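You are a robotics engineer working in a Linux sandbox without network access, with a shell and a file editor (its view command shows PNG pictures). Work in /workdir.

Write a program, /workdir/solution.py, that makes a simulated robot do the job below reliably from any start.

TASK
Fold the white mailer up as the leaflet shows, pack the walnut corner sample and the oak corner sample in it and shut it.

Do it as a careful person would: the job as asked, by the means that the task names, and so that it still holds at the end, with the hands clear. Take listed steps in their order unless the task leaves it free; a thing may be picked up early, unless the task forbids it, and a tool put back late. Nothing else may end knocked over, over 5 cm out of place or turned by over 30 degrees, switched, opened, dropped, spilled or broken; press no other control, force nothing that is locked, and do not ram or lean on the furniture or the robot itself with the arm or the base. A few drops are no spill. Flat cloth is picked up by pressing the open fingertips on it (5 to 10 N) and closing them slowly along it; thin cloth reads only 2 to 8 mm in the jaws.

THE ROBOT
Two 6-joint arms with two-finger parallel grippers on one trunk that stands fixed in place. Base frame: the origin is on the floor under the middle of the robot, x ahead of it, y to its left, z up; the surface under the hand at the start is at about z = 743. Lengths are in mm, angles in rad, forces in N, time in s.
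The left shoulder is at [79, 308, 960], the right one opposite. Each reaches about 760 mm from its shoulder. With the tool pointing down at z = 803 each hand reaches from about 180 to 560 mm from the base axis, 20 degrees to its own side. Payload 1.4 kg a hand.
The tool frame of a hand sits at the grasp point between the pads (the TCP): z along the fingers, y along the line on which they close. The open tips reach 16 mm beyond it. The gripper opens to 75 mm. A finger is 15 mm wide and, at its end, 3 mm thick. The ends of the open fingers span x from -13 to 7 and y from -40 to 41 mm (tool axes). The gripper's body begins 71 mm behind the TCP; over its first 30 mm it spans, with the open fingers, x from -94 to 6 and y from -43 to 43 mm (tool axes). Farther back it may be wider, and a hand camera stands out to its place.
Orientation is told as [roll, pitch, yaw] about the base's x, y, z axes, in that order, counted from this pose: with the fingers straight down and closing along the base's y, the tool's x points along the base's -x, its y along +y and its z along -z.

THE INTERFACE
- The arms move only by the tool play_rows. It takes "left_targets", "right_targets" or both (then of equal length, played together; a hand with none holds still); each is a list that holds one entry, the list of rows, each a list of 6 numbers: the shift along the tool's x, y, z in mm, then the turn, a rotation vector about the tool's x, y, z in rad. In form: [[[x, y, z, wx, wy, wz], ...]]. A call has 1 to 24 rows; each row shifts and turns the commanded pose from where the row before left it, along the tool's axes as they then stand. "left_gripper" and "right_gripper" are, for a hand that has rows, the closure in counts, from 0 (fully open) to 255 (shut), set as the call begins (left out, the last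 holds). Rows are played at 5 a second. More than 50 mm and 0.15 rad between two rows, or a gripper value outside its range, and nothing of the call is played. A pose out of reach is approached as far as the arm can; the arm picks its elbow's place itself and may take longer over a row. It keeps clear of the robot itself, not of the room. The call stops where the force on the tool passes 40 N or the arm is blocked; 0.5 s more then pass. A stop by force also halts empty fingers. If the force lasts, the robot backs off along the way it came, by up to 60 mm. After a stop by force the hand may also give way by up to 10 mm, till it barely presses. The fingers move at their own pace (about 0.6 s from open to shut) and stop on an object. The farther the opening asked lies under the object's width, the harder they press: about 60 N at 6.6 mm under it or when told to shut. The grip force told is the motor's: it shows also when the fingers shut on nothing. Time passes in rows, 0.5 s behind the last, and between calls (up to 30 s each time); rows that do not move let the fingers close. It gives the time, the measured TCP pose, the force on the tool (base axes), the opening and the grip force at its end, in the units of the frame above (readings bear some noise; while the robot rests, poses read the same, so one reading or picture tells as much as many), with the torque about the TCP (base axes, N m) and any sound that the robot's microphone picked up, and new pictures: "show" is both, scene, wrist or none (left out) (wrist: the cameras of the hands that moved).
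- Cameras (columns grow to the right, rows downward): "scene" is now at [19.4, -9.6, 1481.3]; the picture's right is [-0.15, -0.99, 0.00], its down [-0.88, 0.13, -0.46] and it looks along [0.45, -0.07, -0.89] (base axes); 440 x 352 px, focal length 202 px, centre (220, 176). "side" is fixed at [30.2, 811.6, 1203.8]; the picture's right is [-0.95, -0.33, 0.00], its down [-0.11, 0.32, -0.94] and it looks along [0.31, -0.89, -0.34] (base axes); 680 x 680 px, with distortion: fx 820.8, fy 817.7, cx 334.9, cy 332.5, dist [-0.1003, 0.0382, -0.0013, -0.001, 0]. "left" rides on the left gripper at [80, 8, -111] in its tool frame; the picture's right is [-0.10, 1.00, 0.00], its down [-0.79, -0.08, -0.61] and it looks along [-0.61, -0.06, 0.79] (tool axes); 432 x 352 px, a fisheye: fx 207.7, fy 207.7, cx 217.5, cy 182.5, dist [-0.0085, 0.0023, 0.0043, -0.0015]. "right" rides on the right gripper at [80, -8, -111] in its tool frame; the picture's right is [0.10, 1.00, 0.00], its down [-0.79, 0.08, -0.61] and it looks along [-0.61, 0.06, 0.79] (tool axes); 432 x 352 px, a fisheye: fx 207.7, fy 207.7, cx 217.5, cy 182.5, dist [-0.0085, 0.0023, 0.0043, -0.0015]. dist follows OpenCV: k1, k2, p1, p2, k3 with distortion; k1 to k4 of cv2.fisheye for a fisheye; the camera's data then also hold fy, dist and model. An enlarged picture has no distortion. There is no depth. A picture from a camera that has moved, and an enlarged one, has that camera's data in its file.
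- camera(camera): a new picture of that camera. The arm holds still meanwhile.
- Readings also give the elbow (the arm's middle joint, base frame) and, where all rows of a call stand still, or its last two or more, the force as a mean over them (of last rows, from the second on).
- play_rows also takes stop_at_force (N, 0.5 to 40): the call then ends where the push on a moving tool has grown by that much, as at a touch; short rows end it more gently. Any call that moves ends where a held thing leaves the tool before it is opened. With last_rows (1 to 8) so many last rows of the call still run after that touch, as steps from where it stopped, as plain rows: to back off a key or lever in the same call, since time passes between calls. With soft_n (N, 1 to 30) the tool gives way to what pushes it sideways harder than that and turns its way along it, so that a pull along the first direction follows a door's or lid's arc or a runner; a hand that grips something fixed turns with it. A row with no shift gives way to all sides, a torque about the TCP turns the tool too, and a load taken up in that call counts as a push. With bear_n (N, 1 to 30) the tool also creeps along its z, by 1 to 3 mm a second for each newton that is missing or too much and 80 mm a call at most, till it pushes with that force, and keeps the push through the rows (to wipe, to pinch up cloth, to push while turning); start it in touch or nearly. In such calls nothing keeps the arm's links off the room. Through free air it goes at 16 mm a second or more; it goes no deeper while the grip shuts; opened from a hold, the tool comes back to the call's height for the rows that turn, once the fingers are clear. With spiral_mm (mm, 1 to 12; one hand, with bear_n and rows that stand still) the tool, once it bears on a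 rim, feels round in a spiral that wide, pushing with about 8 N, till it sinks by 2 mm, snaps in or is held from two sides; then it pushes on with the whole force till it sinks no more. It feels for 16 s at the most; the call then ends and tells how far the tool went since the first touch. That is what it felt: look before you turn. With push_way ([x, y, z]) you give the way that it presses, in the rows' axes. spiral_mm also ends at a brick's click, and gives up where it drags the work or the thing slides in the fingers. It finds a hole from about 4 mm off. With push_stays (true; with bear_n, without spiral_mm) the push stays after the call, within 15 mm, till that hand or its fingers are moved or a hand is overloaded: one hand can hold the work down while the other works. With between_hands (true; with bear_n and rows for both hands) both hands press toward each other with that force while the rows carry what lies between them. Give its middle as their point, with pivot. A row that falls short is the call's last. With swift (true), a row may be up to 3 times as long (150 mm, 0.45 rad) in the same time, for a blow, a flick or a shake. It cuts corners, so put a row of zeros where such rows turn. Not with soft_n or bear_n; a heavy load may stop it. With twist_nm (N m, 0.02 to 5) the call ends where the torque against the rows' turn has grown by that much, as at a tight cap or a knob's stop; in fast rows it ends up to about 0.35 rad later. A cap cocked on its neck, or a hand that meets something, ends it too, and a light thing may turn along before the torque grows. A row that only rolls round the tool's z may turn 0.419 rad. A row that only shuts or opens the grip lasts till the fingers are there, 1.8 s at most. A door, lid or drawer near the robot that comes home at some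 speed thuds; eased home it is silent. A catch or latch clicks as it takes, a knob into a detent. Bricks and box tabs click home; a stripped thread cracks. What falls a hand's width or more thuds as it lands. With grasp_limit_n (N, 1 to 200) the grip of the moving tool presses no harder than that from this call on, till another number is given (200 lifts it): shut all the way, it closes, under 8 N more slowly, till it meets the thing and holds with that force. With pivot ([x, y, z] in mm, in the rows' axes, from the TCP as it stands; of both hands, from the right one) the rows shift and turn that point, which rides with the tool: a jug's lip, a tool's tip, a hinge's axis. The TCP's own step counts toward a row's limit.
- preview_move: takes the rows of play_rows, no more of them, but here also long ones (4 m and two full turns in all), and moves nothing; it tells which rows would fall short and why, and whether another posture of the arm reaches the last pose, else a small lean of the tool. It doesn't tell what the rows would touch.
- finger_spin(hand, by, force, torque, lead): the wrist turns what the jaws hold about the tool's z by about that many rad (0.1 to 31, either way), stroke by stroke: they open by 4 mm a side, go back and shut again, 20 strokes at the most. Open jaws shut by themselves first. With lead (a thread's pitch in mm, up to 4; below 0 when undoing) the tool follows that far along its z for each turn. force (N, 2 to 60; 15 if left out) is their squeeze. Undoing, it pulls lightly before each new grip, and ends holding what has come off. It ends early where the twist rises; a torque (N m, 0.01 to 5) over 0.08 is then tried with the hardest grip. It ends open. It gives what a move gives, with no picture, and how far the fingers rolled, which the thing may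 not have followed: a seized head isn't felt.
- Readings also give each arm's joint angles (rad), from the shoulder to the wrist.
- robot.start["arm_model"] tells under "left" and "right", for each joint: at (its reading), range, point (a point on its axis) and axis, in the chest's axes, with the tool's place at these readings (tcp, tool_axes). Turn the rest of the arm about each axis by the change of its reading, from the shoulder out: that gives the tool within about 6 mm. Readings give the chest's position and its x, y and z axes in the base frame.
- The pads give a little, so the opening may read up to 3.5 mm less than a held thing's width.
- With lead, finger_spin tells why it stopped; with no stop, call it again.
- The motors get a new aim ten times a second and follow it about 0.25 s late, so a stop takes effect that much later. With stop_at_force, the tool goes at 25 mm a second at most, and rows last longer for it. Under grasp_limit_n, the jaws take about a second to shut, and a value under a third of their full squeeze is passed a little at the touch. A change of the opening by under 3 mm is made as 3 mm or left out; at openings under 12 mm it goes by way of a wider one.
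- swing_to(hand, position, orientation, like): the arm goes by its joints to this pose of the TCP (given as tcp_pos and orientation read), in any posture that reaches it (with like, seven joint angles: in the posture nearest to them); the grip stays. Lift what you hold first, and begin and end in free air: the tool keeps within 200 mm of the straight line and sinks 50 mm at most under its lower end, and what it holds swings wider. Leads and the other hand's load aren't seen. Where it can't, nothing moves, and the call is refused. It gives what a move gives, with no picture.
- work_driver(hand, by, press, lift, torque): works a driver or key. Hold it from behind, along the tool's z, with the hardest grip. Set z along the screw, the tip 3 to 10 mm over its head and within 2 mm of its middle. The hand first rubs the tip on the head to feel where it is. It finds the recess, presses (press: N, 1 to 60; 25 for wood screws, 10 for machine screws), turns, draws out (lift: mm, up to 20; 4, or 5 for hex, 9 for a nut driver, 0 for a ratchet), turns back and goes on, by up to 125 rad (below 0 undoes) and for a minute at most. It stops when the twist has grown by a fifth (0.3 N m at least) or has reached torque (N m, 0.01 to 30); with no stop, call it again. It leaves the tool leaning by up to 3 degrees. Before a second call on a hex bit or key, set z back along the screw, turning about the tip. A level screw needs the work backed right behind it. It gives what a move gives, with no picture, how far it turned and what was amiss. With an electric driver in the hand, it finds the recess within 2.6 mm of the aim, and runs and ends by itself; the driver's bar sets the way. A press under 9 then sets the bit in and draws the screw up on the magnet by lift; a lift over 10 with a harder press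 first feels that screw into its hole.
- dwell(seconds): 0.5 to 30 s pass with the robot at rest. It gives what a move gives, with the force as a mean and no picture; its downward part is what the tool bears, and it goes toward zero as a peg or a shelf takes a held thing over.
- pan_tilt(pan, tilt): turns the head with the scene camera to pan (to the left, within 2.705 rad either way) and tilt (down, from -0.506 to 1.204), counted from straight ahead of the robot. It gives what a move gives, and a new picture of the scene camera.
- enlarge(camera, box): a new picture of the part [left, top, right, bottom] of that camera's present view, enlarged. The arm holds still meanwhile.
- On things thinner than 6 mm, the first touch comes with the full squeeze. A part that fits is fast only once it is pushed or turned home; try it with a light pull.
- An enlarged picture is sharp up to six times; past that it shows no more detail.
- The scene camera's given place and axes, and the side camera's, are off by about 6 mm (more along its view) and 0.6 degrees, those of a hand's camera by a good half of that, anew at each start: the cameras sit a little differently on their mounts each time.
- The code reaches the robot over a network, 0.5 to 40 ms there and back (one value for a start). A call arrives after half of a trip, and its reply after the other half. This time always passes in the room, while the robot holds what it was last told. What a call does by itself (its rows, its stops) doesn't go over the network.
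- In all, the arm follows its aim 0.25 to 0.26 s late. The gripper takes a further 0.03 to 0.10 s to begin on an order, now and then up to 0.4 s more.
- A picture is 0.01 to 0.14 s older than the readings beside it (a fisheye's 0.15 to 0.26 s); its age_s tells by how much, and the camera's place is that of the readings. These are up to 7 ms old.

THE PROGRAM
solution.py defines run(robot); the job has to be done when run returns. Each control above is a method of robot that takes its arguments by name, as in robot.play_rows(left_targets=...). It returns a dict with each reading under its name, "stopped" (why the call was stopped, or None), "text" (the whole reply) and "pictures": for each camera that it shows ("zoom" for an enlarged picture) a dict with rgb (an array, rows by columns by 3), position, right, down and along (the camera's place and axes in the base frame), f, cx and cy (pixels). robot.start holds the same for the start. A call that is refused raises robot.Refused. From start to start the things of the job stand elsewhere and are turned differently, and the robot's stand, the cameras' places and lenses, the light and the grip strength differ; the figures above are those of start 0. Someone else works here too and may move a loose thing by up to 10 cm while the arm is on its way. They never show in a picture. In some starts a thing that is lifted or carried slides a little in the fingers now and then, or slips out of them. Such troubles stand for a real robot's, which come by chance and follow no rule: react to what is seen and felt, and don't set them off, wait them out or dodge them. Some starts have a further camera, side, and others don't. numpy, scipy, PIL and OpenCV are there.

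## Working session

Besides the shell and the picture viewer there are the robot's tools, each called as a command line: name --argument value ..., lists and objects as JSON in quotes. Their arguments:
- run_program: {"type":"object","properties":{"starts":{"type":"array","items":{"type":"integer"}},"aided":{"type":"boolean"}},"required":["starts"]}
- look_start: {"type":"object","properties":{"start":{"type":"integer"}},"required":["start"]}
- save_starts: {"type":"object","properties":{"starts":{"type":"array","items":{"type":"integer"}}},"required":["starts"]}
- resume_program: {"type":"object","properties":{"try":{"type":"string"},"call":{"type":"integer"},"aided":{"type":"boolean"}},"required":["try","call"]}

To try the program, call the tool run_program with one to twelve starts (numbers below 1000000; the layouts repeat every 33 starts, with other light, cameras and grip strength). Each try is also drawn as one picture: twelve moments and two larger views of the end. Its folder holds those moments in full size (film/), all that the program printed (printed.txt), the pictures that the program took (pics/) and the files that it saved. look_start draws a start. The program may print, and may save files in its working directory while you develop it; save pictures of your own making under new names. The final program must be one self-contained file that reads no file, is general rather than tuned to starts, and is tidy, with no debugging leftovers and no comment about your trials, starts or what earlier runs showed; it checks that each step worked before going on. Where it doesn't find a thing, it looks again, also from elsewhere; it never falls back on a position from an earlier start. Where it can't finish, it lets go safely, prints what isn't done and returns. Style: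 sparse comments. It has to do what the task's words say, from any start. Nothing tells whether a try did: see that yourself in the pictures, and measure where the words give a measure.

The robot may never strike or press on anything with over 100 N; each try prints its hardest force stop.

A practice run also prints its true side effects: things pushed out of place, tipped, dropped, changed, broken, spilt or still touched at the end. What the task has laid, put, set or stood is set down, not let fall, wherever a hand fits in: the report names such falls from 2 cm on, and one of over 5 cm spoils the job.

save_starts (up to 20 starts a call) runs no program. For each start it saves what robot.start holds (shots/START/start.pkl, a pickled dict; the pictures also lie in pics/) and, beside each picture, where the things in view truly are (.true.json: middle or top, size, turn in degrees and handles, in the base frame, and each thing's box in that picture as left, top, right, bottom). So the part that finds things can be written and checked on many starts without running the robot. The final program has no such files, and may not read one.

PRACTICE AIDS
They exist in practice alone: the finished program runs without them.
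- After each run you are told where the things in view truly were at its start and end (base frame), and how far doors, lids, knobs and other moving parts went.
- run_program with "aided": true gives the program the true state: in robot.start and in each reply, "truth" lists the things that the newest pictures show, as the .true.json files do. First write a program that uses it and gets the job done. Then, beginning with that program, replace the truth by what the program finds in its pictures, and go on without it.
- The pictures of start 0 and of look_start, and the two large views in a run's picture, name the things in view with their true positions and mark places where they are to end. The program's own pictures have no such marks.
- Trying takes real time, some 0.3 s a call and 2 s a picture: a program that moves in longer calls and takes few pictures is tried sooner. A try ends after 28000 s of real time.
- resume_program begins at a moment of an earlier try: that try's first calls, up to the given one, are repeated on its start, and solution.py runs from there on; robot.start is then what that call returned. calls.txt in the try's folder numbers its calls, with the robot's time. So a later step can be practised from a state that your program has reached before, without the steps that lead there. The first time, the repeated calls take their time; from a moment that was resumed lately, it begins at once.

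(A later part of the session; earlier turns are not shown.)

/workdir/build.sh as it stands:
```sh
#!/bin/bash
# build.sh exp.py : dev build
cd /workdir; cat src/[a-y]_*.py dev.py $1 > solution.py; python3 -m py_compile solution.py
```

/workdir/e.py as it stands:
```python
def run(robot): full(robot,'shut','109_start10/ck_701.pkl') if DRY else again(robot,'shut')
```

```bash
cd /workdir && cat lib0.py go.sh e_full.py; cat src/dev.py dev.py 2>/dev/null
```

```text
import sys
L,R='left','right'
def tip(b,h): a=b.arms[h]; return apply(inverse(b.box)@a.pose,a.point),b.box[:3,:3].T@a.force
def TRACK(b):
    b.overview(); T=Spy.truth; m=T['white mailer']; n=m['n']; A,B=[vec(0,0)],[m['centre'][:2]]
    for k,t in T.items():
        if k in NAMES and t['n']>=n-1: b.angles[NAMES[k]]=t['now']
    F=panel_frames(np.eye(4),b.angles)
    for k,p in (('front wall',(-66.5,0)),('back wall',(66.5,0)),('left outer wall',(0,108.2)),('right outer wall',(0,-108.2)),('lid',(129.5,0)),('left wall top',(0,171.4)),('right wall top',(0,-171.4))):
        if k in T and T[k]['n']==n: A.append(apply(F[NAMES[k]],(*p,0))[:2]); B.append(T[k]['pivot'][:2])
    A,B=np.array(A),np.array(B)
    x=least_squares(lambda x:np.r_[(apply(flat_pose(x[0],x[1],0,x[2]),np.c_[A,0*A[:,0]])[:,:2]-B).ravel(),x[2]-m['yaw']-90],[*m['centre'][:2],m['yaw']+90]).x
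    T=flat_pose(x[0],x[1],0,x[2])
    if not hasattr(b,'t0'): b.t0=b.box@inverse(T)
    b.box=b.t0@T
def why(b,h,T,op=0):
    B=b.arms[h].balls(T,op); j,m=b.arms[h].joints_for(T)
    return '%4.0f %4.0f %4.0f'%(200*m,min(99,(slab_distance(B[:,:3])-B[:,3]).min()),min(99,(B[:,2]-B[:,3]).min()-b.table))
def cloud(op):
    P=[]
    for l in np.arange(0,80,5.):
        th=np.interp(l,(0,30,75),(2.3,7.5,28)); x0=np.interp(l,(0,55),(-7,-57))
        P+=[(x,s*(op/2+y),16-l,0 if l<38 else 1) for x in np.linspace(x0,6,2+int(l/10)) for y in (0,th) for s in (1,-1)]
    P+=[(x,y,z,2) for x in np.linspace(-94,6,12) for y in np.linspace(-43,43,10) for z in (-71,-86)]
    P+=[(-44+31*np.cos(a),31*np.sin(a),z,3) for a in np.arange(0,6.28,.3) for z in np.arange(-95,-200,-10)]
    P+=[(x,0,-115,4) for x in range(-10,80,6)]+[(87+x,y,-115+z,4) for x in (-14,0,14) for y in (-22,-11,0,11,22) for z in (-14,0,14)]
    P=np.array(P,float); return P[:,:3],P[:,3].astype(int)
def card_distance(F,name,pts):
    q=apply(inverse(F[name]),pts); O=PANELS[name][3]; a=O[:,:2]; d=np.roll(a,-1,0)-a
    t=np.clip(((q[:,None,:2]-a)*d).sum(2)/(d*d).sum(1),0,1); e=np.linalg.norm(q[:,None,:2]-a-t[...,None]*d,axis=2).min(1)
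    return np.hypot(np.where(inside(O,q),0,e),q[:,2])-HALF
def touch(b,h,T,op=0,box=None,lim=8,**ang):
    F=panel_frames(b.box if box is None else box,{**b.angles,**{k.replace('_',' '):v for k,v in ang.items()}}); P,k=cloud(op); P=apply(T,P); out=[]
    B=b.arms[h].balls(T,op)[-7:]
    for n in PANELS:
        d=card_distance(F,n,P)
        out+=[f"{w}/{n}:{d[k==i].min():.0f}" for i,w in enumerate(('tip','fing','palm','neck','cam')) if d[k==i].min()<lim]
        d=(card_distance(F,n,B[:,:3])-B[:,3]).min()
        if d<lim: out.append(f'arm/{n}:{d:.0f}')
    return ' '.join(out).replace('left ','L').replace('right ','R')
def start(robot,ck='006_start22/ck_cal.pkl'):
    b=RESUME(Spy(robot),Job,ck)
    if ck.startswith('006'):
        for a in b.arms.values(): a.way,a.friction=np.zeros(6),np.array([STICTION,STICTION])
    b.__dict__.setdefault('carrying',False)
    for a in b.arms.values():
        if len(a.errors)==18: a.errors=np.r_[a.errors,-UNDOING@a.errors[9:12],0]
    b.angles={**{k:0. for k in PANELS if k!="base"},**b.angles}
    return b
def _look(b,label=''):
    if DRY: return
    prior=(b.box.copy(),dict(b.angles)); n0=Spy.n; F=panel_frames(b.box,b.angles)
    pic=b.close_up(np.concatenate([apply(F[k],p[3]) for k,p in PANELS.items()]),6); TRACK(b)
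    fresh={NAMES[k]:t['now'] for k,t in Spy.truth.items() if k in NAMES and t['n']>n0}
    b.angles.update({**prior[1],**fresh}); LOG('tilt',Spy.truth['white mailer']['tilt']) if Spy.truth['white mailer']['tilt']>2 else 0; m=Spy.truth['white mailer']
    pickle.dump(dict(pic={**pic,'rgb':np.uint8(np.clip(pic['rgb'],0,255))},head=b.head,prior=prior,box=b.box,fresh=fresh,tilt=m['tilt'],stage=getattr(b,'stage',''),
        parts=[p for a in b.arms.values() for p in a.parts()],samples=b.samples,fixtures=b.fixtures.astype('f2')[::3]),open(f'look_{Spy.n:04d}.pkl','wb'))
    D=inverse(prior[0])@b.box; short=lambda k:k.replace('left ','L').replace('right ','R').replace('front ear','fe').replace('back ear','be')
    LOG('look',f"moved({D[0,3]:.0f},{D[1,3]:.0f},{heading_of(D):.0f}) t{m['tilt']}",*[f'{short(k)}={v:.0f}' for k,v in fresh.items() if abs(v-prior[1][k])>2.5]); CHECK(b,Spy.n)
Folder.look=_look
def SEE(b,h,label,at=(0,0,30)):
    if not DRY: LOG(label,tip(b,h)[0],'to',apply(inverse(b.box)@b.arms[h].goal,b.arms[h].point),'op',b.arms[h].opening,' '.join(x for x in ANG(b,at).split() if '=' not in x or not ONLY or x.split('=')[0] in ONLY))
def HIT(b,h,T,op,label,lim=3,**ang):
    if DRY:
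        s=touch(b,h,T,op,lim=lim,**ang).replace(' ear','ear')
        s=' '.join(x for x in s.split() if not x.startswith('tip') or int(x.split(':')[1])<-1)
        if s: print('   hit',label,s)
def clear(b,h,T,op,states,skip=('base',),tipl=0):
    P,k=cloud(op); P=apply(T,P[P[:,2]<=16-tipl]); B=b.arms[h].balls(T,op)[-7:]; best=(99,'')
    for st in states:
        F=panel_frames(b.box,{**b.angles,**st})
        for n in PANELS:
            if n not in skip: best=min(best,(min(card_distance(F,n,P).min(),(card_distance(F,n,B[:,:3])-B[:,3]).min()),n))
    return best
ONLY=[]
def ZOOM(b,h,p,r,label):
    if DRY: return
    from PIL import Image, ImageDraw
    pic=b.hand_view(h); u,v=to_pixels(pic,apply(inverse(b.arms[h].camera)@b.box,p)); u=np.clip(u,r,432-r); v=np.clip(v,.8*r,352-.8*r)
    q=b.robot.enlarge(camera=h,box=[int(u-r),int(v-.8*r),int(u+r),int(v+.8*r)])['pictures']['zoom']
    im=Image.fromarray(q['rgb']).resize((480,384),Image.LANCZOS); ImageDraw.Draw(im).text((3,3),f'{Spy.n} {label}',fill=(255,255,0),font_size=16,stroke_width=1,stroke_fill=(0,0,0))
    im.save(f'snap_{Spy.n:04d}.jpg',quality=88)
def cam_pose(b,h,target,Rm,dist):
    a=b.arms[h]; M=nudge(a.mount,a.errors[12:18]); return b.at(target,Rm,M[:3,3]+dist*M[:3,2])
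def RECT(b,h,p,half,label):
    if DRY: return
    from PIL import Image, ImageDraw
    pic=b.hand_view(h); V=inverse(b.arms[h].camera)@b.box; u,v=to_pixels(pic,apply(V,p)); r=max(36,1.3*half*207/apply(V,p)[2]); v=min(v,352-.8*r)
    q=b.robot.enlarge(camera=h,box=[int(u-r),int(v-.8*r),int(u+r),int(v+.8*r)])['pictures']['zoom']
    k=240/half; J,I=np.meshgrid(np.arange(480)-240,np.arange(384)-192); P=np.stack([p[0]+J/k,p[1]-I/k,p[2]+0*I],-1)
    uv=to_pixels(q,apply(inverse(camera_frame(q))@camera_frame(pic)@V,P.reshape(-1,3))).reshape(384,480,2).astype('f')
    im=Image.fromarray(cv2.remap(q['rgb'],uv,None,cv2.INTER_CUBIC)); d=ImageDraw.Draw(im)
    for y in range(int(p[1]-half),int(p[1]+half)):
        i=192-(y-p[1])*k; d.line((0,i,20 if y%2 else 40,i),fill=(255,0,0))
        if y%2==0: d.text((42,i-6),str(y),fill=(255,0,0))
    im.save(f'snap_{Spy.n:04d}.jpg',quality=92)
def SIDES(b,h,t):
    if DRY: return
    s=ANG(b,(0,100*SIDE[h],50)); Z=b.box[:3,:3].T@b.arms[h].pose[:3,2]
    LOG(t,b.arms[h].force.round(),b.where(h),'lean %.0f'%deg(np.arctan2(-SIDE[h]*Z[1],-Z[2])),b.arms[h].opening,*[Spy.truth.get(h+' '+k,{}).get('now') for k in('outer wall','wall top','inner wall')],s[:14])
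LAGS=[]
_send=Hands.send
def _spy_send(b,poses,*a,**k):
    r=_send(b,poses,*a,**k)
    if not DRY:
        st=[f.name for f in traceback.extract_stack()[-5:-1]]
        for h in poses: A=b.arms[h]; LAGS.append((Spy.n,h,st,A.aim.copy(),A.way.copy(),A.lag.copy(),A.push.copy(),A.lead.copy(),A.joints.copy()))
        pickle.dump(LAGS,open('lags.pkl','wb'))
    return r
Hands.send=_spy_send
def STAGE(b,what): b.stage=what; LOG('STAGE',what)
def RELAXED(b,h,T,P):
    w=deg(turn_vector((inverse(T)@P)[:3,:3]))
    if np.linalg.norm(w)>6 and getattr(RELAXED,'n',0)<Spy.n-5: RELAXED.n=Spy.n; LOG('RELAXED',h,w.round(),[f.name for f in traceback.extract_stack()[-6:-2]])
def full(robot,steps='set_up look fold_up fill shut',ck=None):
    b=start(robot,ck) if ck else Job(Spy(robot))
    try:
        for f in steps.split(): getattr(b,f)()
        LOG('DONE')
    except Trouble as e: LOG('GAVE UP',e)
    except Exception: LOG('CRASH',traceback.format_exc()[-900:])
def again(robot,steps):
    full(robot,steps,find_ck(robot))
def find_ck(robot):
    import glob
    for d in sorted(glob.glob('/workdir/runs/*'))[::-1]:
        try: calls=[l.split() for l in open(d+'/calls.txt')]
        except OSError: continue
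        for c in calls[::-1]:
            if c[0].isdigit() and abs(float(c[1])-robot.start['time'])<.35 and glob.glob(f'{d}/ck_{c[0]}.pkl'):
                A=pickle.load(open(f'{d}/ck_{c[0]}.pkl','rb'))[1]['arms']
                if 'left_tcp_pos' not in robot.start or all(np.linalg.norm(A[h]['raw'][:3,3]-robot.start[h+'_tcp_pos'])<3 for h in SIDE): LOG('FROM',d,c[0]); return f'{d[14:]}/ck_{c[0]}.pkl'
#!/bin/bash
cd /workdir; cat lib0.py e.py > exp.py; ./build.sh exp.py && python3 dry.py 2>&1 | tail -25
def run(robot): full(robot,'fold_up shut','006_start22/ck_cal.pkl') if DRY else full(robot)
import pickle, traceback
np.set_printoptions(suppress=True,precision=1,linewidth=200)
_LOGF=open('log.txt','w')
def LOG(*a):
    print(f'[{Spy.n}]',*[round(float(x),2) if isinstance(x,(float,np.floating)) else x for x in a],file=_LOGF,flush=True)
class Spy:
    n=0; truth={}; shots=[]
    def __init__(s,robot): s._r=robot; s.start=robot.start; s.Refused=robot.Refused; s.note(robot.start)
    def note(s,r):
        for t in r.get('truth') or []: Spy.truth[t['name'].replace('white mailer ','')]=dict(t,n=Spy.n)
    def __getattr__(s,k):
        f=getattr(s._r,k)
        def g(**a):
            Spy.n+=1; r=f(**a); s.note(r)
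            if r.get('stopped'): LOG('STOPPED',r['stopped'][:70],r['left_force'],r['right_force'])
            if k=='play_rows':
                for l in r['text'].split('\n'):
                    if not l.startswith(('time','left_','right_','chest','head','stops so far','stopped in','left joints','right joints')) and l.strip(): LOG('TEXT',l[:220])
            return r
        return g
def CHECK(b,name):
    d={k:v for k,v in b.__dict__.items() if k!='robot'}
    pickle.dump((Spy.n,d),open(f'ck_{name}.pkl','wb')); LOG('CHECKPOINT',name)
def RESUME(robot,cls,path):
    n,d=pickle.load(open('/workdir/runs/'+path,'rb')); b=cls.__new__(cls); b.__dict__.update(d); b.robot=robot; Spy.n=n; b.plan=Plan()
    for k,v in dict(astray=set(),samples=[],fixtures=np.zeros((1,3)),whites={},middle_y=0).items(): b.__dict__.setdefault(k,v)
    for h,a in list(b.arms.items()):
        x=Arm.__new__(Arm); x.__dict__.update(a); b.arms[h]=x
    return b
def CHECK(b,name):
    d={k:v for k,v in b.__dict__.items() if k not in('robot','plan')}; d['scene']={**b.scene,'rgb':np.zeros((352,440,0))}; d['arms']={h:a.__dict__ for h,a in b.arms.items()}
    pickle.dump((Spy.n,d),open(f'ck_{name}.pkl','wb'))
    if isinstance(name,str): LOG('CHECKPOINT',name)
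def SNAP(b,label,cam='side',at=(20,0,50),half=210):
    from PIL import Image, ImageDraw
    n0=Spy.n
    if cam=='side':
        if not hasattr(b,'side'): b.side=b.robot.start['pictures'].get('side')
        c=b.side
        if c is None: cam='scene'
    if cam=='side':
        d=apply(b.box,at)-c['position']; z=d@c['along']; u=c['cx']+c['f']*(d@c['right'])/z; v=c['cy']+c['f']*(d@c['down'])/z; r=half*c['f']/z
        u=np.clip(u,r,680-r); v=np.clip(v,.8*r,680-.8*r)
        p=b.robot.enlarge(camera='side',box=[int(u-r),int(v-.8*r),int(u+r),int(v+.8*r)])['pictures']['zoom']
    elif cam=='scene': p=b.close_up(apply(b.box,np.array(at)+np.array([[-.7,-1,0],[.7,1,0]])*half*.8),0)
    elif half<100:
        pic=b.robot.camera(camera=cam)['pictures'][cam] if not hasattr(b,'w'+cam) else getattr(b,'w'+cam); setattr(b,'w'+cam,pic)
        u,v=to_pixels(pic,apply(inverse(b.arms[cam].mount),b.arms[cam].point)); r=half*1.4; u=np.clip(u,r,432-r); v=np.clip(v,.8*r,352-.8*r)
        p=b.robot.enlarge(camera=cam,box=[int(u-r),int(v-.8*r),int(u+r),int(v+.8*r)])['pictures']['zoom']
    else: p=b.robot.camera(camera=cam)['pictures'][cam]
    im=Image.fromarray(np.uint8(np.clip(p['rgb'],0,255))).resize((480,384),Image.LANCZOS); ImageDraw.Draw(im).text((3,3),f'{Spy.n} {label}',fill=(255,255,0),font_size=16,stroke_width=1,stroke_fill=(0,0,0))
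    im.save(f'snap_{Spy.n:04d}.jpg',quality=88); CHECK(b,Spy.n)
    T={k:t for k,t in Spy.truth.items() if t['n']>n0}
    short=lambda k:k.replace('left ','L').replace('right ','R').replace(' wall','').replace('wall ','').replace('front ear','fe').replace('back ear','be').replace('lid wing','wing').replace(' flap','')
    m=T.get('white mailer')
    LOG('SNAP',label) if label[0].isdigit() else LOG('SNAP',label,*([m['centre'],m['yaw']+90,'tilt',m['tilt']] if m else []),' '.join(f"{short(k)}={t['now']:.0f}" for k,t in sorted(T.items()) if 'now' in t and abs(t['now'])>.5))
def TIPS(b,h): a=b.arms[h]; I=inverse(b.box); return apply(I@a.pose,TIP),apply(I@a.goal,TIP),I[:3,:3]@a.force
def ANG(b,at=(0,0,20)):
    n0=Spy.n; b.close_up(apply(b.box,np.array(at)+np.array([[-.7,-1,0],[.7,1,0]])*60),0)
    T={k:t for k,t in Spy.truth.items() if t['n']>n0}
    short=lambda k:k.replace('left ','L').replace('right ','R').replace(' wall','').replace('wall ','').replace('front ear','fe').replace('back ear','be').replace('lid wing','wing').replace(' flap','')
    m=T.get('white mailer')
    return (f"({m['centre'][0]:.0f},{m['centre'][1]:.0f},{m['yaw']+90:.0f}) t{m['tilt']} " if m else '')+' '.join(f"{short(k)}={t['now']:.0f}" for k,t in sorted(T.items()) if 'now' in t and abs(t['now'])>.5)
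NAMES={'front wall':'front','back wall':'back','lid':'lid','tuck flap':'tuck'}
for _s in SIDE: NAMES.update({f'{_s} {a}':f'{_s} {c}' for a,c in [('front ear','front ear'),('back ear','back ear'),('outer wall','outer'),('wall top','top'),('inner wall','inner'),('lid wing','wing')]})
def TRUE(b,at=(0,0,20)):
    s=ANG(b,at)
    for k,t in Spy.truth.items():
        if k in NAMES: b.angles[NAMES[k]]=t['now']
    return s
DRY=False
```

```bash
cd /workdir && cat src/b_cam.py src/c_box.py src/d_see.py src/f_cell.py
```

```text
def camera_frame(pic):
    R = np.array([pic['right'], pic['down'], pic['along']], float).T
    u, _, vt = np.linalg.svd(R)
    return frame(u @ vt, pic['position'])


def to_pixels(pic, P):
    """Points in the camera's axes to array coordinates (column, row)."""
    P = np.asarray(P, float)
    if pic.get('model') == 'fisheye':
        r = np.maximum(np.hypot(P[..., 0], P[..., 1]), 1e-9)
        t = np.minimum(np.arctan2(r, P[..., 2]), 1.6)
        k = pic['dist']
        scale = t * (1 + k[0] * t ** 2 + k[1] * t ** 4 + k[2] * t ** 6 + k[3] * t ** 8) / r
    else:
        scale = 1 / np.maximum(P[..., 2], 1.)
    f = vec(pic['f'], pic.get('fy') or pic['f'])
    return P[..., :2] * scale[..., None] * f + vec(pic['cx'], pic['cy']) - 0.5


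def to_rays(pic, uv):
    f = vec(pic['f'], pic.get('fy') or pic['f'])
    xy = (np.asarray(uv, float) + 0.5 - vec(pic['cx'], pic['cy'])) / f
    r = np.maximum(np.linalg.norm(xy, axis=-1, keepdims=True), 1e-9)
    t = np.arctan(r)
    if pic.get('model') == 'fisheye':
        k, t = pic['dist'], r
        for _ in range(5):
            t = r / (1 + k[0] * t ** 2 + k[1] * t ** 4 + k[2] * t ** 6 + k[3] * t ** 8)
    return np.concatenate([xy / r * np.sin(t), np.cos(t)], -1)


def sample(image, uv):
    uv = np.asarray(uv, np.float32)
    flat = uv.reshape(-1, 2)
    padded = np.zeros((-(-len(flat) // 1024) * 1024 or 1024, 2), np.float32)
    padded[:len(flat)] = flat
    out = cv2.remap(image, padded.reshape(-1, 1024, 2), None, cv2.INTER_LINEAR, borderMode=cv2.BORDER_REPLICATE)
    return out.reshape((-1,) + image.shape[2:])[:len(flat)].reshape(uv.shape[:-1] + image.shape[2:])


# The mailer's cutting pattern (mm): x runs from the front wall to the lid, y to the left.
HALF = 1.5
WALL_X, WALL_Y, HEIGHT = 66.5, 108.2, 63.
EAR_Y, TOP_Y, INNER_Y, END_Y = 105., 171.4, 178.1, 240.
LID_X, TUCK_X, END_X, WING_Y = 129.5, 259., 315., 97.


def both_sides(points):
    return points + [(x, -y) for x, y in points[::-1]]


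def cutting_pattern():
    """name: (parent, point on the crease, axis of the fold, outline)."""
    panels = {
        'base': (None, (0, 0), EX, both_sides([(-WALL_X, WALL_Y), (WALL_X, WALL_Y)])),
        'front': ('base', (-WALL_X, 0), EY,
                  both_sides([(-119.3, 3.5), (-123, 9), (-129.7, 11), (-129.7, 105.5), (-WALL_X, 105.5)])),
        'back': ('base', (WALL_X, 0), -EY, both_sides([(WALL_X, 105.5), (LID_X, 105.5)])),
        'lid': ('back', (LID_X, 0), -EY, both_sides([(LID_X, 97.8), (TUCK_X, 97.8)])),
        'tuck': ('lid', (TUCK_X, 0), -EY,
                 both_sides([(TUCK_X, 92.6), (293, 92.6), (304, 89.7), (312, 81.5), (END_X, 70)]))}
    for name, s in SIDE.items():
        def add(key, parent, y, outline):
            points = [(a, s * b) for a, b in outline]
            panels[f'{name} {key}'] = (parent, (0, s * y), s * EX, points[::s])
        ear = [(70, EAR_Y), (70, 164.3), (73.7, 168), (112, 168), (125, 142.7), (127.3, EAR_Y)]
        add('front ear', 'front', EAR_Y, [(-x, y) for x, y in ear[::-1]])
        add('back ear', 'back', EAR_Y, ear)
        add('outer', 'base', WALL_Y, [(-68, WALL_Y), (-68, TOP_Y), (68, TOP_Y), (68, WALL_Y)])
        add('top', f'{name} outer', TOP_Y, [(-63.6, TOP_Y), (-63.6, INNER_Y), (63.6, INNER_Y), (63.6, TOP_Y)])
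        add('inner', f'{name} top', INNER_Y,
            [(-63.5, INNER_Y), (-61, END_Y), (-48, END_Y), (-46, 242.7), (-24, 242.7), (-22, END_Y),
             (22, END_Y), (24, 242.7), (46, 242.7), (48, END_Y), (61, END_Y), (63.5, INNER_Y)])
        add('wing', 'lid', WING_Y, [(132, WING_Y), (133.3, 106), (138, 115.2), (146, 124.7), (160, 136),
                                    (186, 151.3), (233, 151.3), (252, WING_Y)])
    return {k: (parent, vec(*point, 0), axis, np.array([(x, y, 0.) for x, y in outline]))
            for k, (parent, point, axis, outline) in panels.items()}


PANELS = cutting_pattern()


def inside(outline, xy):
    hit = np.zeros(len(xy), bool)
    for a, b in zip(outline, np.roll(outline, -1, 0)):
        if a[1] != b[1]:
            crossing = a[0] + (xy[:, 1] - a[1]) * (b[0] - a[0]) / (b[1] - a[1])
            hit ^= ((a[1] > xy[:, 1]) != (b[1] > xy[:, 1])) & (xy[:, 0] < crossing)
    return hit


def edge_samples(step=6.):
    """Points along all panel edges: panel, point, outward normal, and whether the flat blank ends there."""
    names, points, normals = [], [], []
    for name, (_, _, _, outline) in PANELS.items():
        for a, b in zip(outline, np.roll(outline, -1, 0)):
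            n = int(np.linalg.norm(b - a) / step) if np.linalg.norm(b - a) > 9 else 0
            for t in (np.arange(n) + 0.5) / max(n, 1):
                names.append(name)
                points.append(a + t * (b - a))
                normals.append(np.cross(EZ, unit(b - a)))
    points, normals = np.array(points), np.array(normals)
    covered = np.any([inside(p[3], points + 6 * normals) for p in PANELS.values()], 0)
    return np.array(names), points, normals, ~covered


EDGE_PANEL, EDGE_POINT, EDGE_NORMAL, EDGE_IS_RIM = edge_samples()
RIM, RIM_NORMAL = EDGE_POINT[EDGE_IS_RIM] + HALF * EZ, EDGE_NORMAL[EDGE_IS_RIM]


def face_samples(name, step=6.):
    outline = PANELS[name][3]
    grid = np.array([(x, y, 0) for x in np.arange(-130, END_X, step) for y in np.arange(-END_Y, END_Y, step)])
    return np.r_[grid[inside(outline, grid)], EDGE_POINT[EDGE_PANEL == name], outline]


FACES = {name: face_samples(name) for name in PANELS}


def panel_frames(pose, angles):
    frames = {None: pose}
    for name, (parent, point, axis, _) in PANELS.items():
        frames[name] = frames[parent] @ about(point, axis, angles.get(name, 0.))
    return frames


def flat_pose(x, y, z, heading):
    return frame(turn(EZ * rad(heading)), (x, y, z))


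def heading_of(T):
    return deg(np.arctan2(T[1, 0], T[0, 0]))


WHITE = 200.
SAMPLE_BLOCKS = np.array([list(itertools.product((-40, x), (-40, y), (0, z)))
                          for x, y, z in ((40, -25, 20), (-25, 40, 20), (40, -15, 12), (-15, 40, 12))], float)
SAMPLE_OUTLINE = np.array([(x, y, 0.) for x, y in ((-40, -40), (40, -40), (40, -15), (-15, -15), (-15, 40), (-40, 40))])


def white_of(rgb):
    rgb = cv2.GaussianBlur(rgb, (0, 0), 1.5)
    low = rgb.min(-1)
    return np.median(rgb[low >= np.percentile(low, 94)], 0)


def excess(rgb, a, b):
    return (rgb[..., a] - rgb[..., b]) / (rgb[..., a] + rgb[..., b] + 10)


def greenness(rgb):
    return np.minimum(excess(rgb, 1, 0), 3 * excess(rgb, 1, 2))


def woodness(rgb):
    return np.minimum(excess(rgb, 0, 2), 0.1 + 2 * excess(rgb, 0, 1))


def in_picture(pic, uv, margin=3):
    h, w = pic['rgb'].shape[:2]
    ok = (uv[..., 0] > margin) & (uv[..., 0] < w - 1 - margin) & (uv[..., 1] > margin) & (uv[..., 1] < h - 1 - margin)
    if pic.get('model') == 'fisheye':
        ok &= np.hypot(uv[..., 0] - w / 2, uv[..., 1] - h / 2) < 0.5 * w - margin
    return ok


class Plan:
    """A grid on the level; rows follow x and columns y."""

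    def __init__(self, middle=(550, 0), half=(550, 950), step=5.):
        self.low, self.step = vec(*middle[:2]) - half, step
        self.shape = tuple(int(2 * h / step) for h in half)
        self.places = self.low + step * np.stack(np.indices(self.shape), -1)

    def laid(self, image, pic, camera, z):
        """An image that belongs to a picture, laid onto the level plane at z."""
        uv = to_pixels(pic, apply(inverse(camera), np.dstack([self.places, np.full(self.shape, z)])))
        return sample(image.astype(np.float32), uv) * in_picture(pic, uv, 0)

    def filled(self, outlines):
        mask = np.zeros(self.shape, np.uint8)
        for outline in outlines:
            cv2.fillPoly(mask, [np.round(16 * (outline[:, :2] - self.low) / self.step)[:, ::-1].astype(np.int32)], 1, shift=4)
        return mask

    def distance(self, mask):
        """From the mask's border; below 0 within it."""
        out, within = (cv2.distanceTransform(np.uint8(m), cv2.DIST_L2, 5) for m in (mask == 0, mask != 0))
        return np.clip(out - within, -400, 400) * self.step

    def read(self, field, points):
        return sample(field, ((points[..., :2] - self.low) / self.step)[..., ::-1])

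    def match(self, evidence, outlines, border, turn_step, z, count=1):
        """The poses at which the outlines cover evidence above 0 and are bordered by evidence below 0."""
        middle = np.concatenate(outlines).mean(0)
        radius = np.linalg.norm(np.concatenate(outlines) - middle, axis=1).max()
        patch = Plan((0, 0), [self.step * (int((radius + border) / self.step) + 0.5)] * 2, self.step)
        turns, scores = [turn(EZ * rad(a)) for a in range(0, 360, turn_step)], []
        for R in turns:
            depth = patch.distance(patch.filled([(outline - middle) @ R.T for outline in outlines]))
            ring = (depth > 0) & (depth <= border)
            template = (depth < 0) / np.sum(depth < 0) - ring / ring.sum()
            scores.append(cv2.matchTemplate(np.float32(evidence), np.float32(template / 2), cv2.TM_CCORR))
        best, which, found = np.max(scores, 0), np.argmax(scores, 0), []
        for _ in range(count):
            i, k = np.unravel_index(best.argmax(), best.shape)
            R = turns[which[i, k]]
            found.append((frame(R, vec(*(self.places[i, k] - patch.low), z) - R @ middle), best[i, k]))
            cv2.circle(best, (int(k), int(i)), int(0.7 * radius / self.step), -1, -1)
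        return found


def match_blank(pic, camera, z):
    plan, green = Plan(), greenness(pic['rgb']) > 0.09
    evidence = plan.laid(1. * (~green & (pic['rgb'].min(-1) > 0.6 * WHITE)) - green, pic, camera, z)
    return plan.match(evidence, [panel[3] for panel in PANELS.values()], 20, 3, z)[0]


def wood_evidence(rgb):
    """1 for wood, -1 for mat or card, and near 0 for the robot's dark parts."""
    rgb = cv2.GaussianBlur(rgb, (0, 0), 0.7)
    wood = np.clip((woodness(rgb) - 0.12) / 0.05, -1, 1)
    return np.where((rgb.max(-1) < 0.3 * WHITE) & (greenness(rgb) < 0.07), np.maximum(wood, -0.2), wood)


def climb(score, x, steps, rounds=4):
    x, best = np.array(x, float), score(x)
    for scale in 0.5 ** np.arange(rounds):
        for _ in range(12):
            before = best
            for step in np.r_[steps, -steps] * scale:
                value = score(x + step)
                if value > best:
                    x, best = x + step, value
            if best == before:
                break
    return x


def fit_sample(pic, camera, pose):
    """Refines a sample's pose by its outline; also gives the share of it that looks like wood."""
    evidence, view = wood_evidence(pic['rgb']), inverse(camera) @ pose

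    def covered(x):
        mask = np.zeros(evidence.shape, np.uint8)
        for uv in to_pixels(pic, apply(view @ flat_pose(x[0], x[1], 0, x[2]), SAMPLE_BLOCKS)):
            cv2.fillConvexPoly(mask, cv2.convexHull(np.round(16 * uv).astype(np.int32)), 1, shift=4)
        return evidence[mask > 0]
    x = climb(lambda x: covered(x).sum(), np.zeros(3), np.diag([4., 4., 6.]))
    return pose @ flat_pose(x[0], x[1], 0, x[2]), np.sum(covered(x) > 0) / (len(covered(x)) + 20)


def peak(scores, offsets):
    """Sub-step place and height of each row's maximum."""
    rows = np.arange(len(scores))
    k = np.clip(scores.argmax(1), 1, scores.shape[1] - 2)
    a, b, c = scores[rows, k - 1], scores[rows, k], scores[rows, k + 1]
    fine = np.clip((c - a) / np.maximum(2 * (2 * b - a - c), 1e-6), -1, 1)
    return offsets[k] + fine * (offsets[1] - offsets[0]), b


def image_normals(pic, view, points, normals, tangents):
    uv = to_pixels(pic, apply(view, points))
    along = to_pixels(pic, apply(view, points + tangents)) - uv
    n = np.c_[-along[:, 1], along[:, 0]] / (np.linalg.norm(along, axis=1, keepdims=True) + 1e-9)
    return uv, n * np.sign(np.sum(n * (to_pixels(pic, apply(view, points + normals)) - uv), 1))[:, None]


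def rim_matches(pic, view, reach):
    """Where the flat blank's rim shows as a step from white to green; view takes it into the camera's axes."""
    red = cv2.GaussianBlur(pic['rgb'][..., 0], (0, 0), 0.6)
    green = cv2.GaussianBlur(greenness(pic['rgb']), (0, 0), 0.8)
    uv, n = image_normals(pic, view, RIM, RIM_NORMAL, np.cross(EZ, RIM_NORMAL))
    offsets = np.arange(-reach, reach + 0.1, 0.5)
    n1 = n[:, None]
    q = uv[:, None] + offsets[None, :, None] * n1
    bright = sample(red, q - n1)
    step = (bright - sample(red, q + n1)) * in_picture(pic, q)
    step *= (sample(green, q + 4 * n1) > 0.09) & (sample(green, q - 4 * n1) < 0.07)
    at, height = peak(step, offsets)
    ok = (height > max(12, 0.4 * np.percentile(height, 85))) & (apply(view, RIM)[:, 2] > 20)
    return RIM[ok], (uv + at[:, None] * n)[ok], n[ok]


def nudge(T, x):
    return T @ frame(turn(x[3:] / 1000), x[:3])


def fit_rim(pics, view, reaches):
    """Refines the blank's pose in the axes of one camera; also gives the number of rim points that fit."""
    good = 0
    for reach in reaches:
        found = [(pic, *rim_matches(pic, view, reach)) for pic in pics]

        def misses(x):
            V = inverse(nudge(inverse(view), x))
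            return np.concatenate([np.sum((to_pixels(pic, apply(V, P)) - uv) * n, 1) for pic, P, uv, n in found])
        if sum(len(f[1]) for f in found) < 30:
            return view, 0
        x = least_squares(lambda x: np.r_[misses(x), x[:3] / 40, x[3:] / 200], np.zeros(6),
                          loss='cauchy', f_scale=reach / 5, max_nfev=20).x
        good = int((np.abs(misses(x)) < 0.8).sum())
        view = inverse(nudge(inverse(view), x))
    return view, good


ROUND = np.array([unit(vec(*v)) for v in itertools.product((-1, 0, 1), repeat=3) if any(v)])
SAMPLE_TOP = np.array([(x, y, 20.) for x in range(-40, 41, 8) for y in range(-40, 41, 8) if min(x, y) < -15])


def rectangle(low, high):
    return np.array([(low[0], low[1], 0), (high[0], low[1], 0), (high[0], high[1], 0), (low[0], high[1], 0)], float)


def apart(a, b):
    return np.linalg.norm(apply(a, SAMPLE_OUTLINE) - apply(b, SAMPLE_OUTLINE), axis=1).max()


class Bench(Hands):
    """The arms together with what the cameras have found."""

    def __init__(self, robot):
        super().__init__(robot)
        self.scene = robot.start['pictures']['scene']
        self.head_error = np.eye(4)
        self.whites = {}
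        self.box = None
        self.angles = {name: 0. for name in PANELS if name != 'base'}
        self.plan = Plan()
        self.off_board = self.off_stand = self.off_fence = None
        self.fixtures = np.zeros((1, 3))
        self.samples = []
        self.middle_y = 0.

    @property
    def head(self):
        return camera_frame(self.scene) @ self.head_error

    def balanced(self, camera, pic):
        white = self.whites.setdefault(camera, white_of(pic['rgb']))
        return {**pic, 'rgb': np.float32(pic['rgb'] * (WHITE / white))}

    def overview(self):
        self.scene = self.balanced('scene', self.robot.camera(camera='scene')['pictures']['scene'])
        return self.scene

    def close_up(self, points, margin=8):
        uv = to_pixels(self.scene, apply(inverse(self.head), points))
        h, w = self.scene['rgb'].shape[:2]
        middle = (uv.min(0) + uv.max(0)) / 2
        size = vec(w, h) * np.clip(((np.ptp(uv, axis=0) + 2 * margin) / (w, h)).max(), 1 / 6, 1)
        corner = np.clip(middle - size / 2, 0, vec(w, h) - size)
        reply = self.robot.enlarge(camera='scene', box=[int(round(v)) for v in (*corner, *(corner + size))])
        return self.balanced('scene', reply['pictures']['zoom'])

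    def hand_view(self, hand):
        arm = self.arms[hand]
        pic = self.send({hand: [arm.command] * 3}, show='wrist')['pictures'][hand]
        if arm.mount is None:
            arm.mount = inverse(arm.raw) @ camera_frame(pic)
        return self.balanced(hand, pic)

    def hidden(self, pic, margin=8):
        """What the robot covers in a picture of the head camera."""
        mask, view = np.zeros(pic['rgb'].shape[:2], np.uint8), inverse(self.head)
        slab = np.array(list(itertools.product((0, SLAB[1][0]), (SLAB[0][1], SLAB[1][1]), (SLAB[1][2],), (0,))))
        for part in [slab] + [part for arm in self.arms.values() for part in arm.parts()]:
            points = apply(view, part[:, :3])[:, None] + (part[:, 3] + margin)[:, None, None] * ROUND
            cv2.fillConvexPoly(mask, cv2.convexHull(np.int32(np.round(to_pixels(pic, points.reshape(-1, 3))))), 1)
        return mask > 0

    def rest_pose(self, hand):
        s, off = SIDE[hand], self.middle_y * SIDE[hand]
        return frame(tool_axes(25 * s, 12, 180 + 25 * s), (np.interp(off, (-80, 120), (260, 235)), s * np.interp(off, (-80, 120), (385, 530)), 985))

    def rest(self, *hands):
        for hand in hands or SIDE:
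            if span(self.arms[hand].goal, self.rest_pose(hand)) > 5:
                self.arms[hand].point = TIP
                self.travel(hand, self.rest_pose(hand))

    def obstacles(self):
        things = [self.fixtures] + [apply(pose, SAMPLE_TOP) for pose in self.samples]
        if self.box is not None:
            frames = panel_frames(self.box, self.angles)
            things += [apply(frames[name], FACES[name]) for name in PANELS]
        return np.concatenate(things)

    def turn_head(self, pan):
        self.take(self.robot.pan_tilt(pan=pan, tilt=1.05))
        self.robot.dwell(seconds=0.5)

    def find_blank(self):
        """Finds the flat blank with the head camera; this also levels that camera and gives the board's height."""
        for pan in (0., 0.3, -0.3):
            self.turn_head(pan)
            pose, share = match_blank(self.overview(), self.head, self.table)
            if share < 0.5:
                continue
            view, good = fit_rim([self.close_up(apply(pose, RIM))], inverse(self.head) @ pose, (16, 10, 5, 3))
            if good < 120:
                continue
            pose = self.head @ view
            parts = (RIM[:, 0] > 125, (RIM[:, 0] < 125) & (RIM[:, 1] > 0), (RIM[:, 0] < 125) & (RIM[:, 1] < 0))
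            view, good = fit_rim([self.close_up(apply(pose, RIM[part]), 4) for part in parts], view, (5, 3, 3))
            pose = self.head @ view
            self.box = flat_pose(*pose[:3, 3], heading_of(pose))
            self.head_error = inverse(camera_frame(self.scene)) @ self.box @ inverse(view)
            self.table = self.box[2, 3] - HALF
            LOG('blank', self.box[:3, 3], heading_of(self.box), share, good)
            return
        raise Trouble('the flat mailer was not found')

    def blank_cover(self, pose):
        return self.plan.filled([apply(pose, panel[3]) for panel in PANELS.values()])

    def survey(self):
        """Finds the board, and the leaflet's stand that leans back on it."""
        plan, pic, blank = self.plan, self.scene, self.blank_cover(self.box)
        seen = plan.laid(~self.hidden(pic, 15), pic, self.head, self.table) > 0.9
        green = seen & (plan.laid(greenness(cv2.GaussianBlur(pic['rgb'], (0, 0), 1)), pic, self.head, self.table) > 0.09)
        green = cv2.morphologyEx(np.uint8(green), cv2.MORPH_OPEN, np.ones((5, 5)))
        labels = cv2.connectedComponents(cv2.dilate(green | blank, np.ones((7, 7))))[1]
        board = (labels == np.median(labels[blank > 0])) & (green > 0)
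        rim = plan.places[board & (plan.distance(board) > -6) & (plan.distance(~seen | blank) > 15)]
        turns = [turn(EZ * rad(a))[:2, :2] for a in range(-45, 45)]
        R = max(turns, key=lambda R: sum(np.sum(np.bincount(np.int32(v / 7 + 300)) ** 2) for v in (rim @ R).T))
        places = plan.places[board] @ R
        half = np.ptp(places, axis=0) / 2
        pose = flat_pose(*R @ (places.min(0) + half), self.table, heading_of(R))
        self.off_board = plan.distance(plan.filled([apply(pose, rectangle(-half, half))]))
        rest = seen & (green == 0) & (self.off_board < -15) & (plan.distance(blank) > 15)
        rest &= plan.laid(woodness(pic['rgb']), pic, self.head, self.table) < 0.12
        stand = plan.places[cv2.morphologyEx(np.uint8(rest), cv2.MORPH_OPEN, cv2.getStructuringElement(cv2.MORPH_ELLIPSE, (11, 11))) > 0]
        fence = [(half[0] + 40, y, z) for y in np.arange(-half[1], half[1], 15) for z in range(0, 400, 15)]
        fence += [(half[0] - 175 + x, s * (half[1] + 70), z) for x in range(5, 175, 15) for z in range(0, 2 * x, 15) for s in (1, -1)]
        self.off_fence = plan.distance(plan.filled([apply(pose, rectangle((half[0] - 175, s * (half[1] + 70)), (900, s * 1500))) for s in (1, -1)]))
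        outlines = []
        if len(stand):
            stand = apply(inverse(pose), np.c_[stand, np.full(len(stand), self.table)])
            ends = np.r_[stand[:, 1], np.sign(stand[:, 1].mean()) * half[1]]
            low, high = (np.percentile(stand[:, 0], 0.5) - 3, ends.min()), (half[0], ends.max())
            fence += [(low[0] + z / 2, y, z) for y in np.arange(high[1], low[1], -10) for z in range(0, 280, 10)]
            outlines = [apply(pose, rectangle(low, high))]
        self.off_stand, self.fixtures = plan.distance(plan.filled(outlines)), apply(pose, fence)

    def find_samples(self):
        """Finds both samples with the head camera, and with the hands' cameras where the arms hide them."""
        found = []
        for hand, shift in ((None, 0), ('right', 0), ('left', 0), ('right', 100), ('left', 100), (None, 0)):
            if shift:
                self.travel(hand, shifted(self.rest_pose(hand), (shift, -shift * SIDE[hand], -30)))
            pic = self.hand_view(hand) if hand else self.overview()
            camera = self.arms[hand].camera if hand else self.head
            evidence = self.plan.laid(wood_evidence(pic['rgb']), pic, camera, self.table + 12)
            evidence[self.off_board > 0] = -0.5
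            for pose, score in self.plan.match(evidence, [SAMPLE_OUTLINE], 15, 15, self.table, 3):
                if score > 0.35 and len(found) < 2 and all(apart(pose, other) > 40 for other in found):
                    pose = self.sample_near(pic if hand else self.close_up(apply(pose, 1.8 * SAMPLE_OUTLINE)), camera, pose, 20)
                    if pose is not None and all(apart(pose, other) > 40 for other in found):
                        found.append(pose)
            self.samples = found
            if len(found) == 2:
                return
        raise Trouble('a sample was not found')

    def sample_near(self, pic, camera, pose, radius):
        plan, z = Plan(apply(pose, SAMPLE_OUTLINE.mean(0)), (radius + 72, radius + 72), 3.), pose[2, 3]
        evidence = plan.laid(wood_evidence(pic['rgb']), pic, camera, z + 12)
        pose, score = plan.match(evidence, [SAMPLE_OUTLINE], 12, 10, z)[0]
        pose[2, 3] = self.ground(pose)
        pose, share = fit_sample(pic, camera, pose)
        LOG('sample', pose[:3, 3], heading_of(pose), score, share)
        return pose if score > 0.5 and share > 0.65 else None

    def ground(self, sample_pose):
        frames, middle = panel_frames(self.box, self.angles), apply(inverse(self.box), sample_pose[None, :3, 3])
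        on_card = any(frames[name][2, 2] > 0.99 and inside(panel[3], middle)[0] for name, panel in PANELS.items())
        return self.table + 2 * HALF * on_card

    def calibration_poses(self, hand):
        s = SIDE[hand]
        middle = apply(self.box, (40, 0, 0))
        middle[0] = np.clip(middle[0], 350, 430)
        way = deg(np.arctan2(middle[1] - 300 * s, middle[0] - 60))
        for dx, dy, z, roll, lean, toward in (
                (0, 120, 130, 0, 0, 0), (20, 140, 70, 85, 25, 90), (40, 40, 90, 70, 30, -90),
                (0, -60, 70, 60, 35, 180), (60, -20, 130, 0, 25, 180), (-40, -40, 70, 0, 0, 0),
                (-50, 20, 80, -60, 30, -90), (20, 0, 110, -85, 35, 150), (-20, 110, 70, -70, 10, 0),
                (50, 90, 80, -10, 30, 110)):
            T = frame(tool_axes(way + s * roll, lean, way + s * toward), middle + vec(dx, s * dy, z))
            nearer = (shifted(T, d * unit(vec(330, 200 * s, T[2, 3]) - T[:3, 3])) for d in range(0, 200, 10))
            yield from itertools.islice((P for P in nearer if self.room(hand, P, 0) > 8), 1)

    def calibrate(self, hand):
        arm, views = self.arms[hand], []
        for T in list(self.calibration_poses(hand)):
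            self.travel(hand, T, opening=0)
            pic = self.hand_view(hand)
            view, good = fit_rim([pic], inverse(arm.camera) @ self.box, (30, 25, 15, 8, 4, 3)[2 * bool(views):])
            if good > 60:
                views.append((arm.links, self.box @ inverse(view)))
                if len(views) in (1, 3):
                    arm.calibrate(views)
        misses = arm.calibrate(views) if views else np.zeros(0)
        LOG('cal', hand, misses, arm.errors)
        self.rest(hand)
        return (misses < 3.5).sum() >= 6
```

```bash
cd /workdir && ls runs | tail -40 | tr '\n' ' '; for d in runs/09[6-9]* runs/1*; do echo -n "$d:$(ls $d/look_*.pkl 2>/dev/null | wc -l) "; done; echo; grep -hE "STAGE|look|TROUBLE|DONE" runs/109_start4/log.txt | cut -c1-150
```

```text
088_start22 089_start22 090_start22 091_start22 092_start22 093_start22 094_start22 095_start22 096_start0 096_start1 096_start2 097_start0 097_start1 097_start2 097_start3 098_start0 098_start1 098_start3 098_start5 099_start5 100_start5 101_start0 101_start1 101_start3 101_start5 102_start3 103_start3 104_start3 105_start3 106_start3 107_start3 108_start2 108_start6 108_start7 108_start8 109_start10 109_start11 109_start4 109_start9 110_start10 runs/096_start0:7 runs/096_start1:0 runs/096_start2:0 runs/097_start0:17 runs/097_start1:0 runs/097_start2:18 runs/097_start3:20 runs/098_start0:21 runs/098_start1:17 runs/098_start3:19 runs/098_start5:6 runs/099_start5:3 runs/100_start5:0 runs/101_start0:19 runs/101_start1:25 runs/101_start3:19 runs/101_start5:21 runs/102_start3:0 runs/103_start3:11 runs/104_start3:8 runs/105_start3:0 runs/106_start3:0 runs/107_start3:0 runs/108_start2:33 runs/108_start6:34 runs/108_start7:32 runs/108_start8:31 runs/109_start10:31 runs/109_start11:37 runs/109_start4:32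 runs/109_start9:0 runs/110_start10:1 
[55] STAGE put the samples aside
[80] STAGE slide the mailer within reach
[106] STAGE slide the mailer within reach
[175] look moved(0,-0,0) t0
[175] STAGE loosen the right side
[191] look moved(-1,-0,0) t0 Rinner=14
[191] STAGE loosen the left side
[208] look moved(0,0,-0) t0 Ltop=-0
[208] STAGE loosen the left wing
[223] look moved(0,-0,0) t0
[223] STAGE loosen the front wall
[241] look moved(1,-0,-0) t0 front=13
[241] STAGE raise the front wall
[249] look moved(0,0,-0) t0
[269] look moved(0,-0,-0) t0
[269] STAGE raise the back wall
[281] look moved(-0,0,0) t0
[303] look moved(0,-2,-1) t1 back=38 Lwing=18
[314] look moved(-1,1,0) t0 Lwing=15
[314] STAGE flatten the left wing
[323] look moved(0,-0,-0) t0 back=82
[334] look moved(-0,-0,-0) t0
[334] STAGE turn the left ears in
[337] look moved(-0,-0,0) t0
[354] look moved(0,-0,0) t0 back=71 front=74 Lbe=71
[354] STAGE turn the right ears in
[365] look moved(0,-0,0) t0
[382] look moved(0,0,-0) t0 Rbe=72
[382] STAGE lock the left side
[396] look moved(0,0,0) t0
[404] look moved(-0,-0,0) t0 Lfe=73 Lbe=71
[421] look moved(0,0,-0) t0 Rbe=95 Rfe=102 back=77 Lfe=77 Louter=36
[431] look moved(0,-1,0) t1 Rbe=110 Rfe=121 front=91 Lfe=90 Louter=87 Lbe=89
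[477] look moved(1,-3,-0) t0 Rbe=72 Rfe=75
[477] STAGE lock the right side
[508] look moved(0,-0,0) t0
[520] look moved(0,0,0) t0
[525] look moved(-0,0,-0) t0
[570] look moved(7,9,2) t0
[570] STAGE fold the right wing
[608] look moved(-0,0,-0) t0
[608] STAGE fold the left wing
[643] look moved(-1,-0,1) t0
[647] look moved(0,-0,-0) t0
[650] STAGE pack the samples
[676] look moved(0,0,0) t0
[679] STAGE pack the samples
[702] look moved(0,0,0) t0
[705] STAGE pack the samples
[731] look moved(-0,-0,0) t0
[734] STAGE shut the lid
[788] look moved(8,-2,-9) t0
[788] DONE
```

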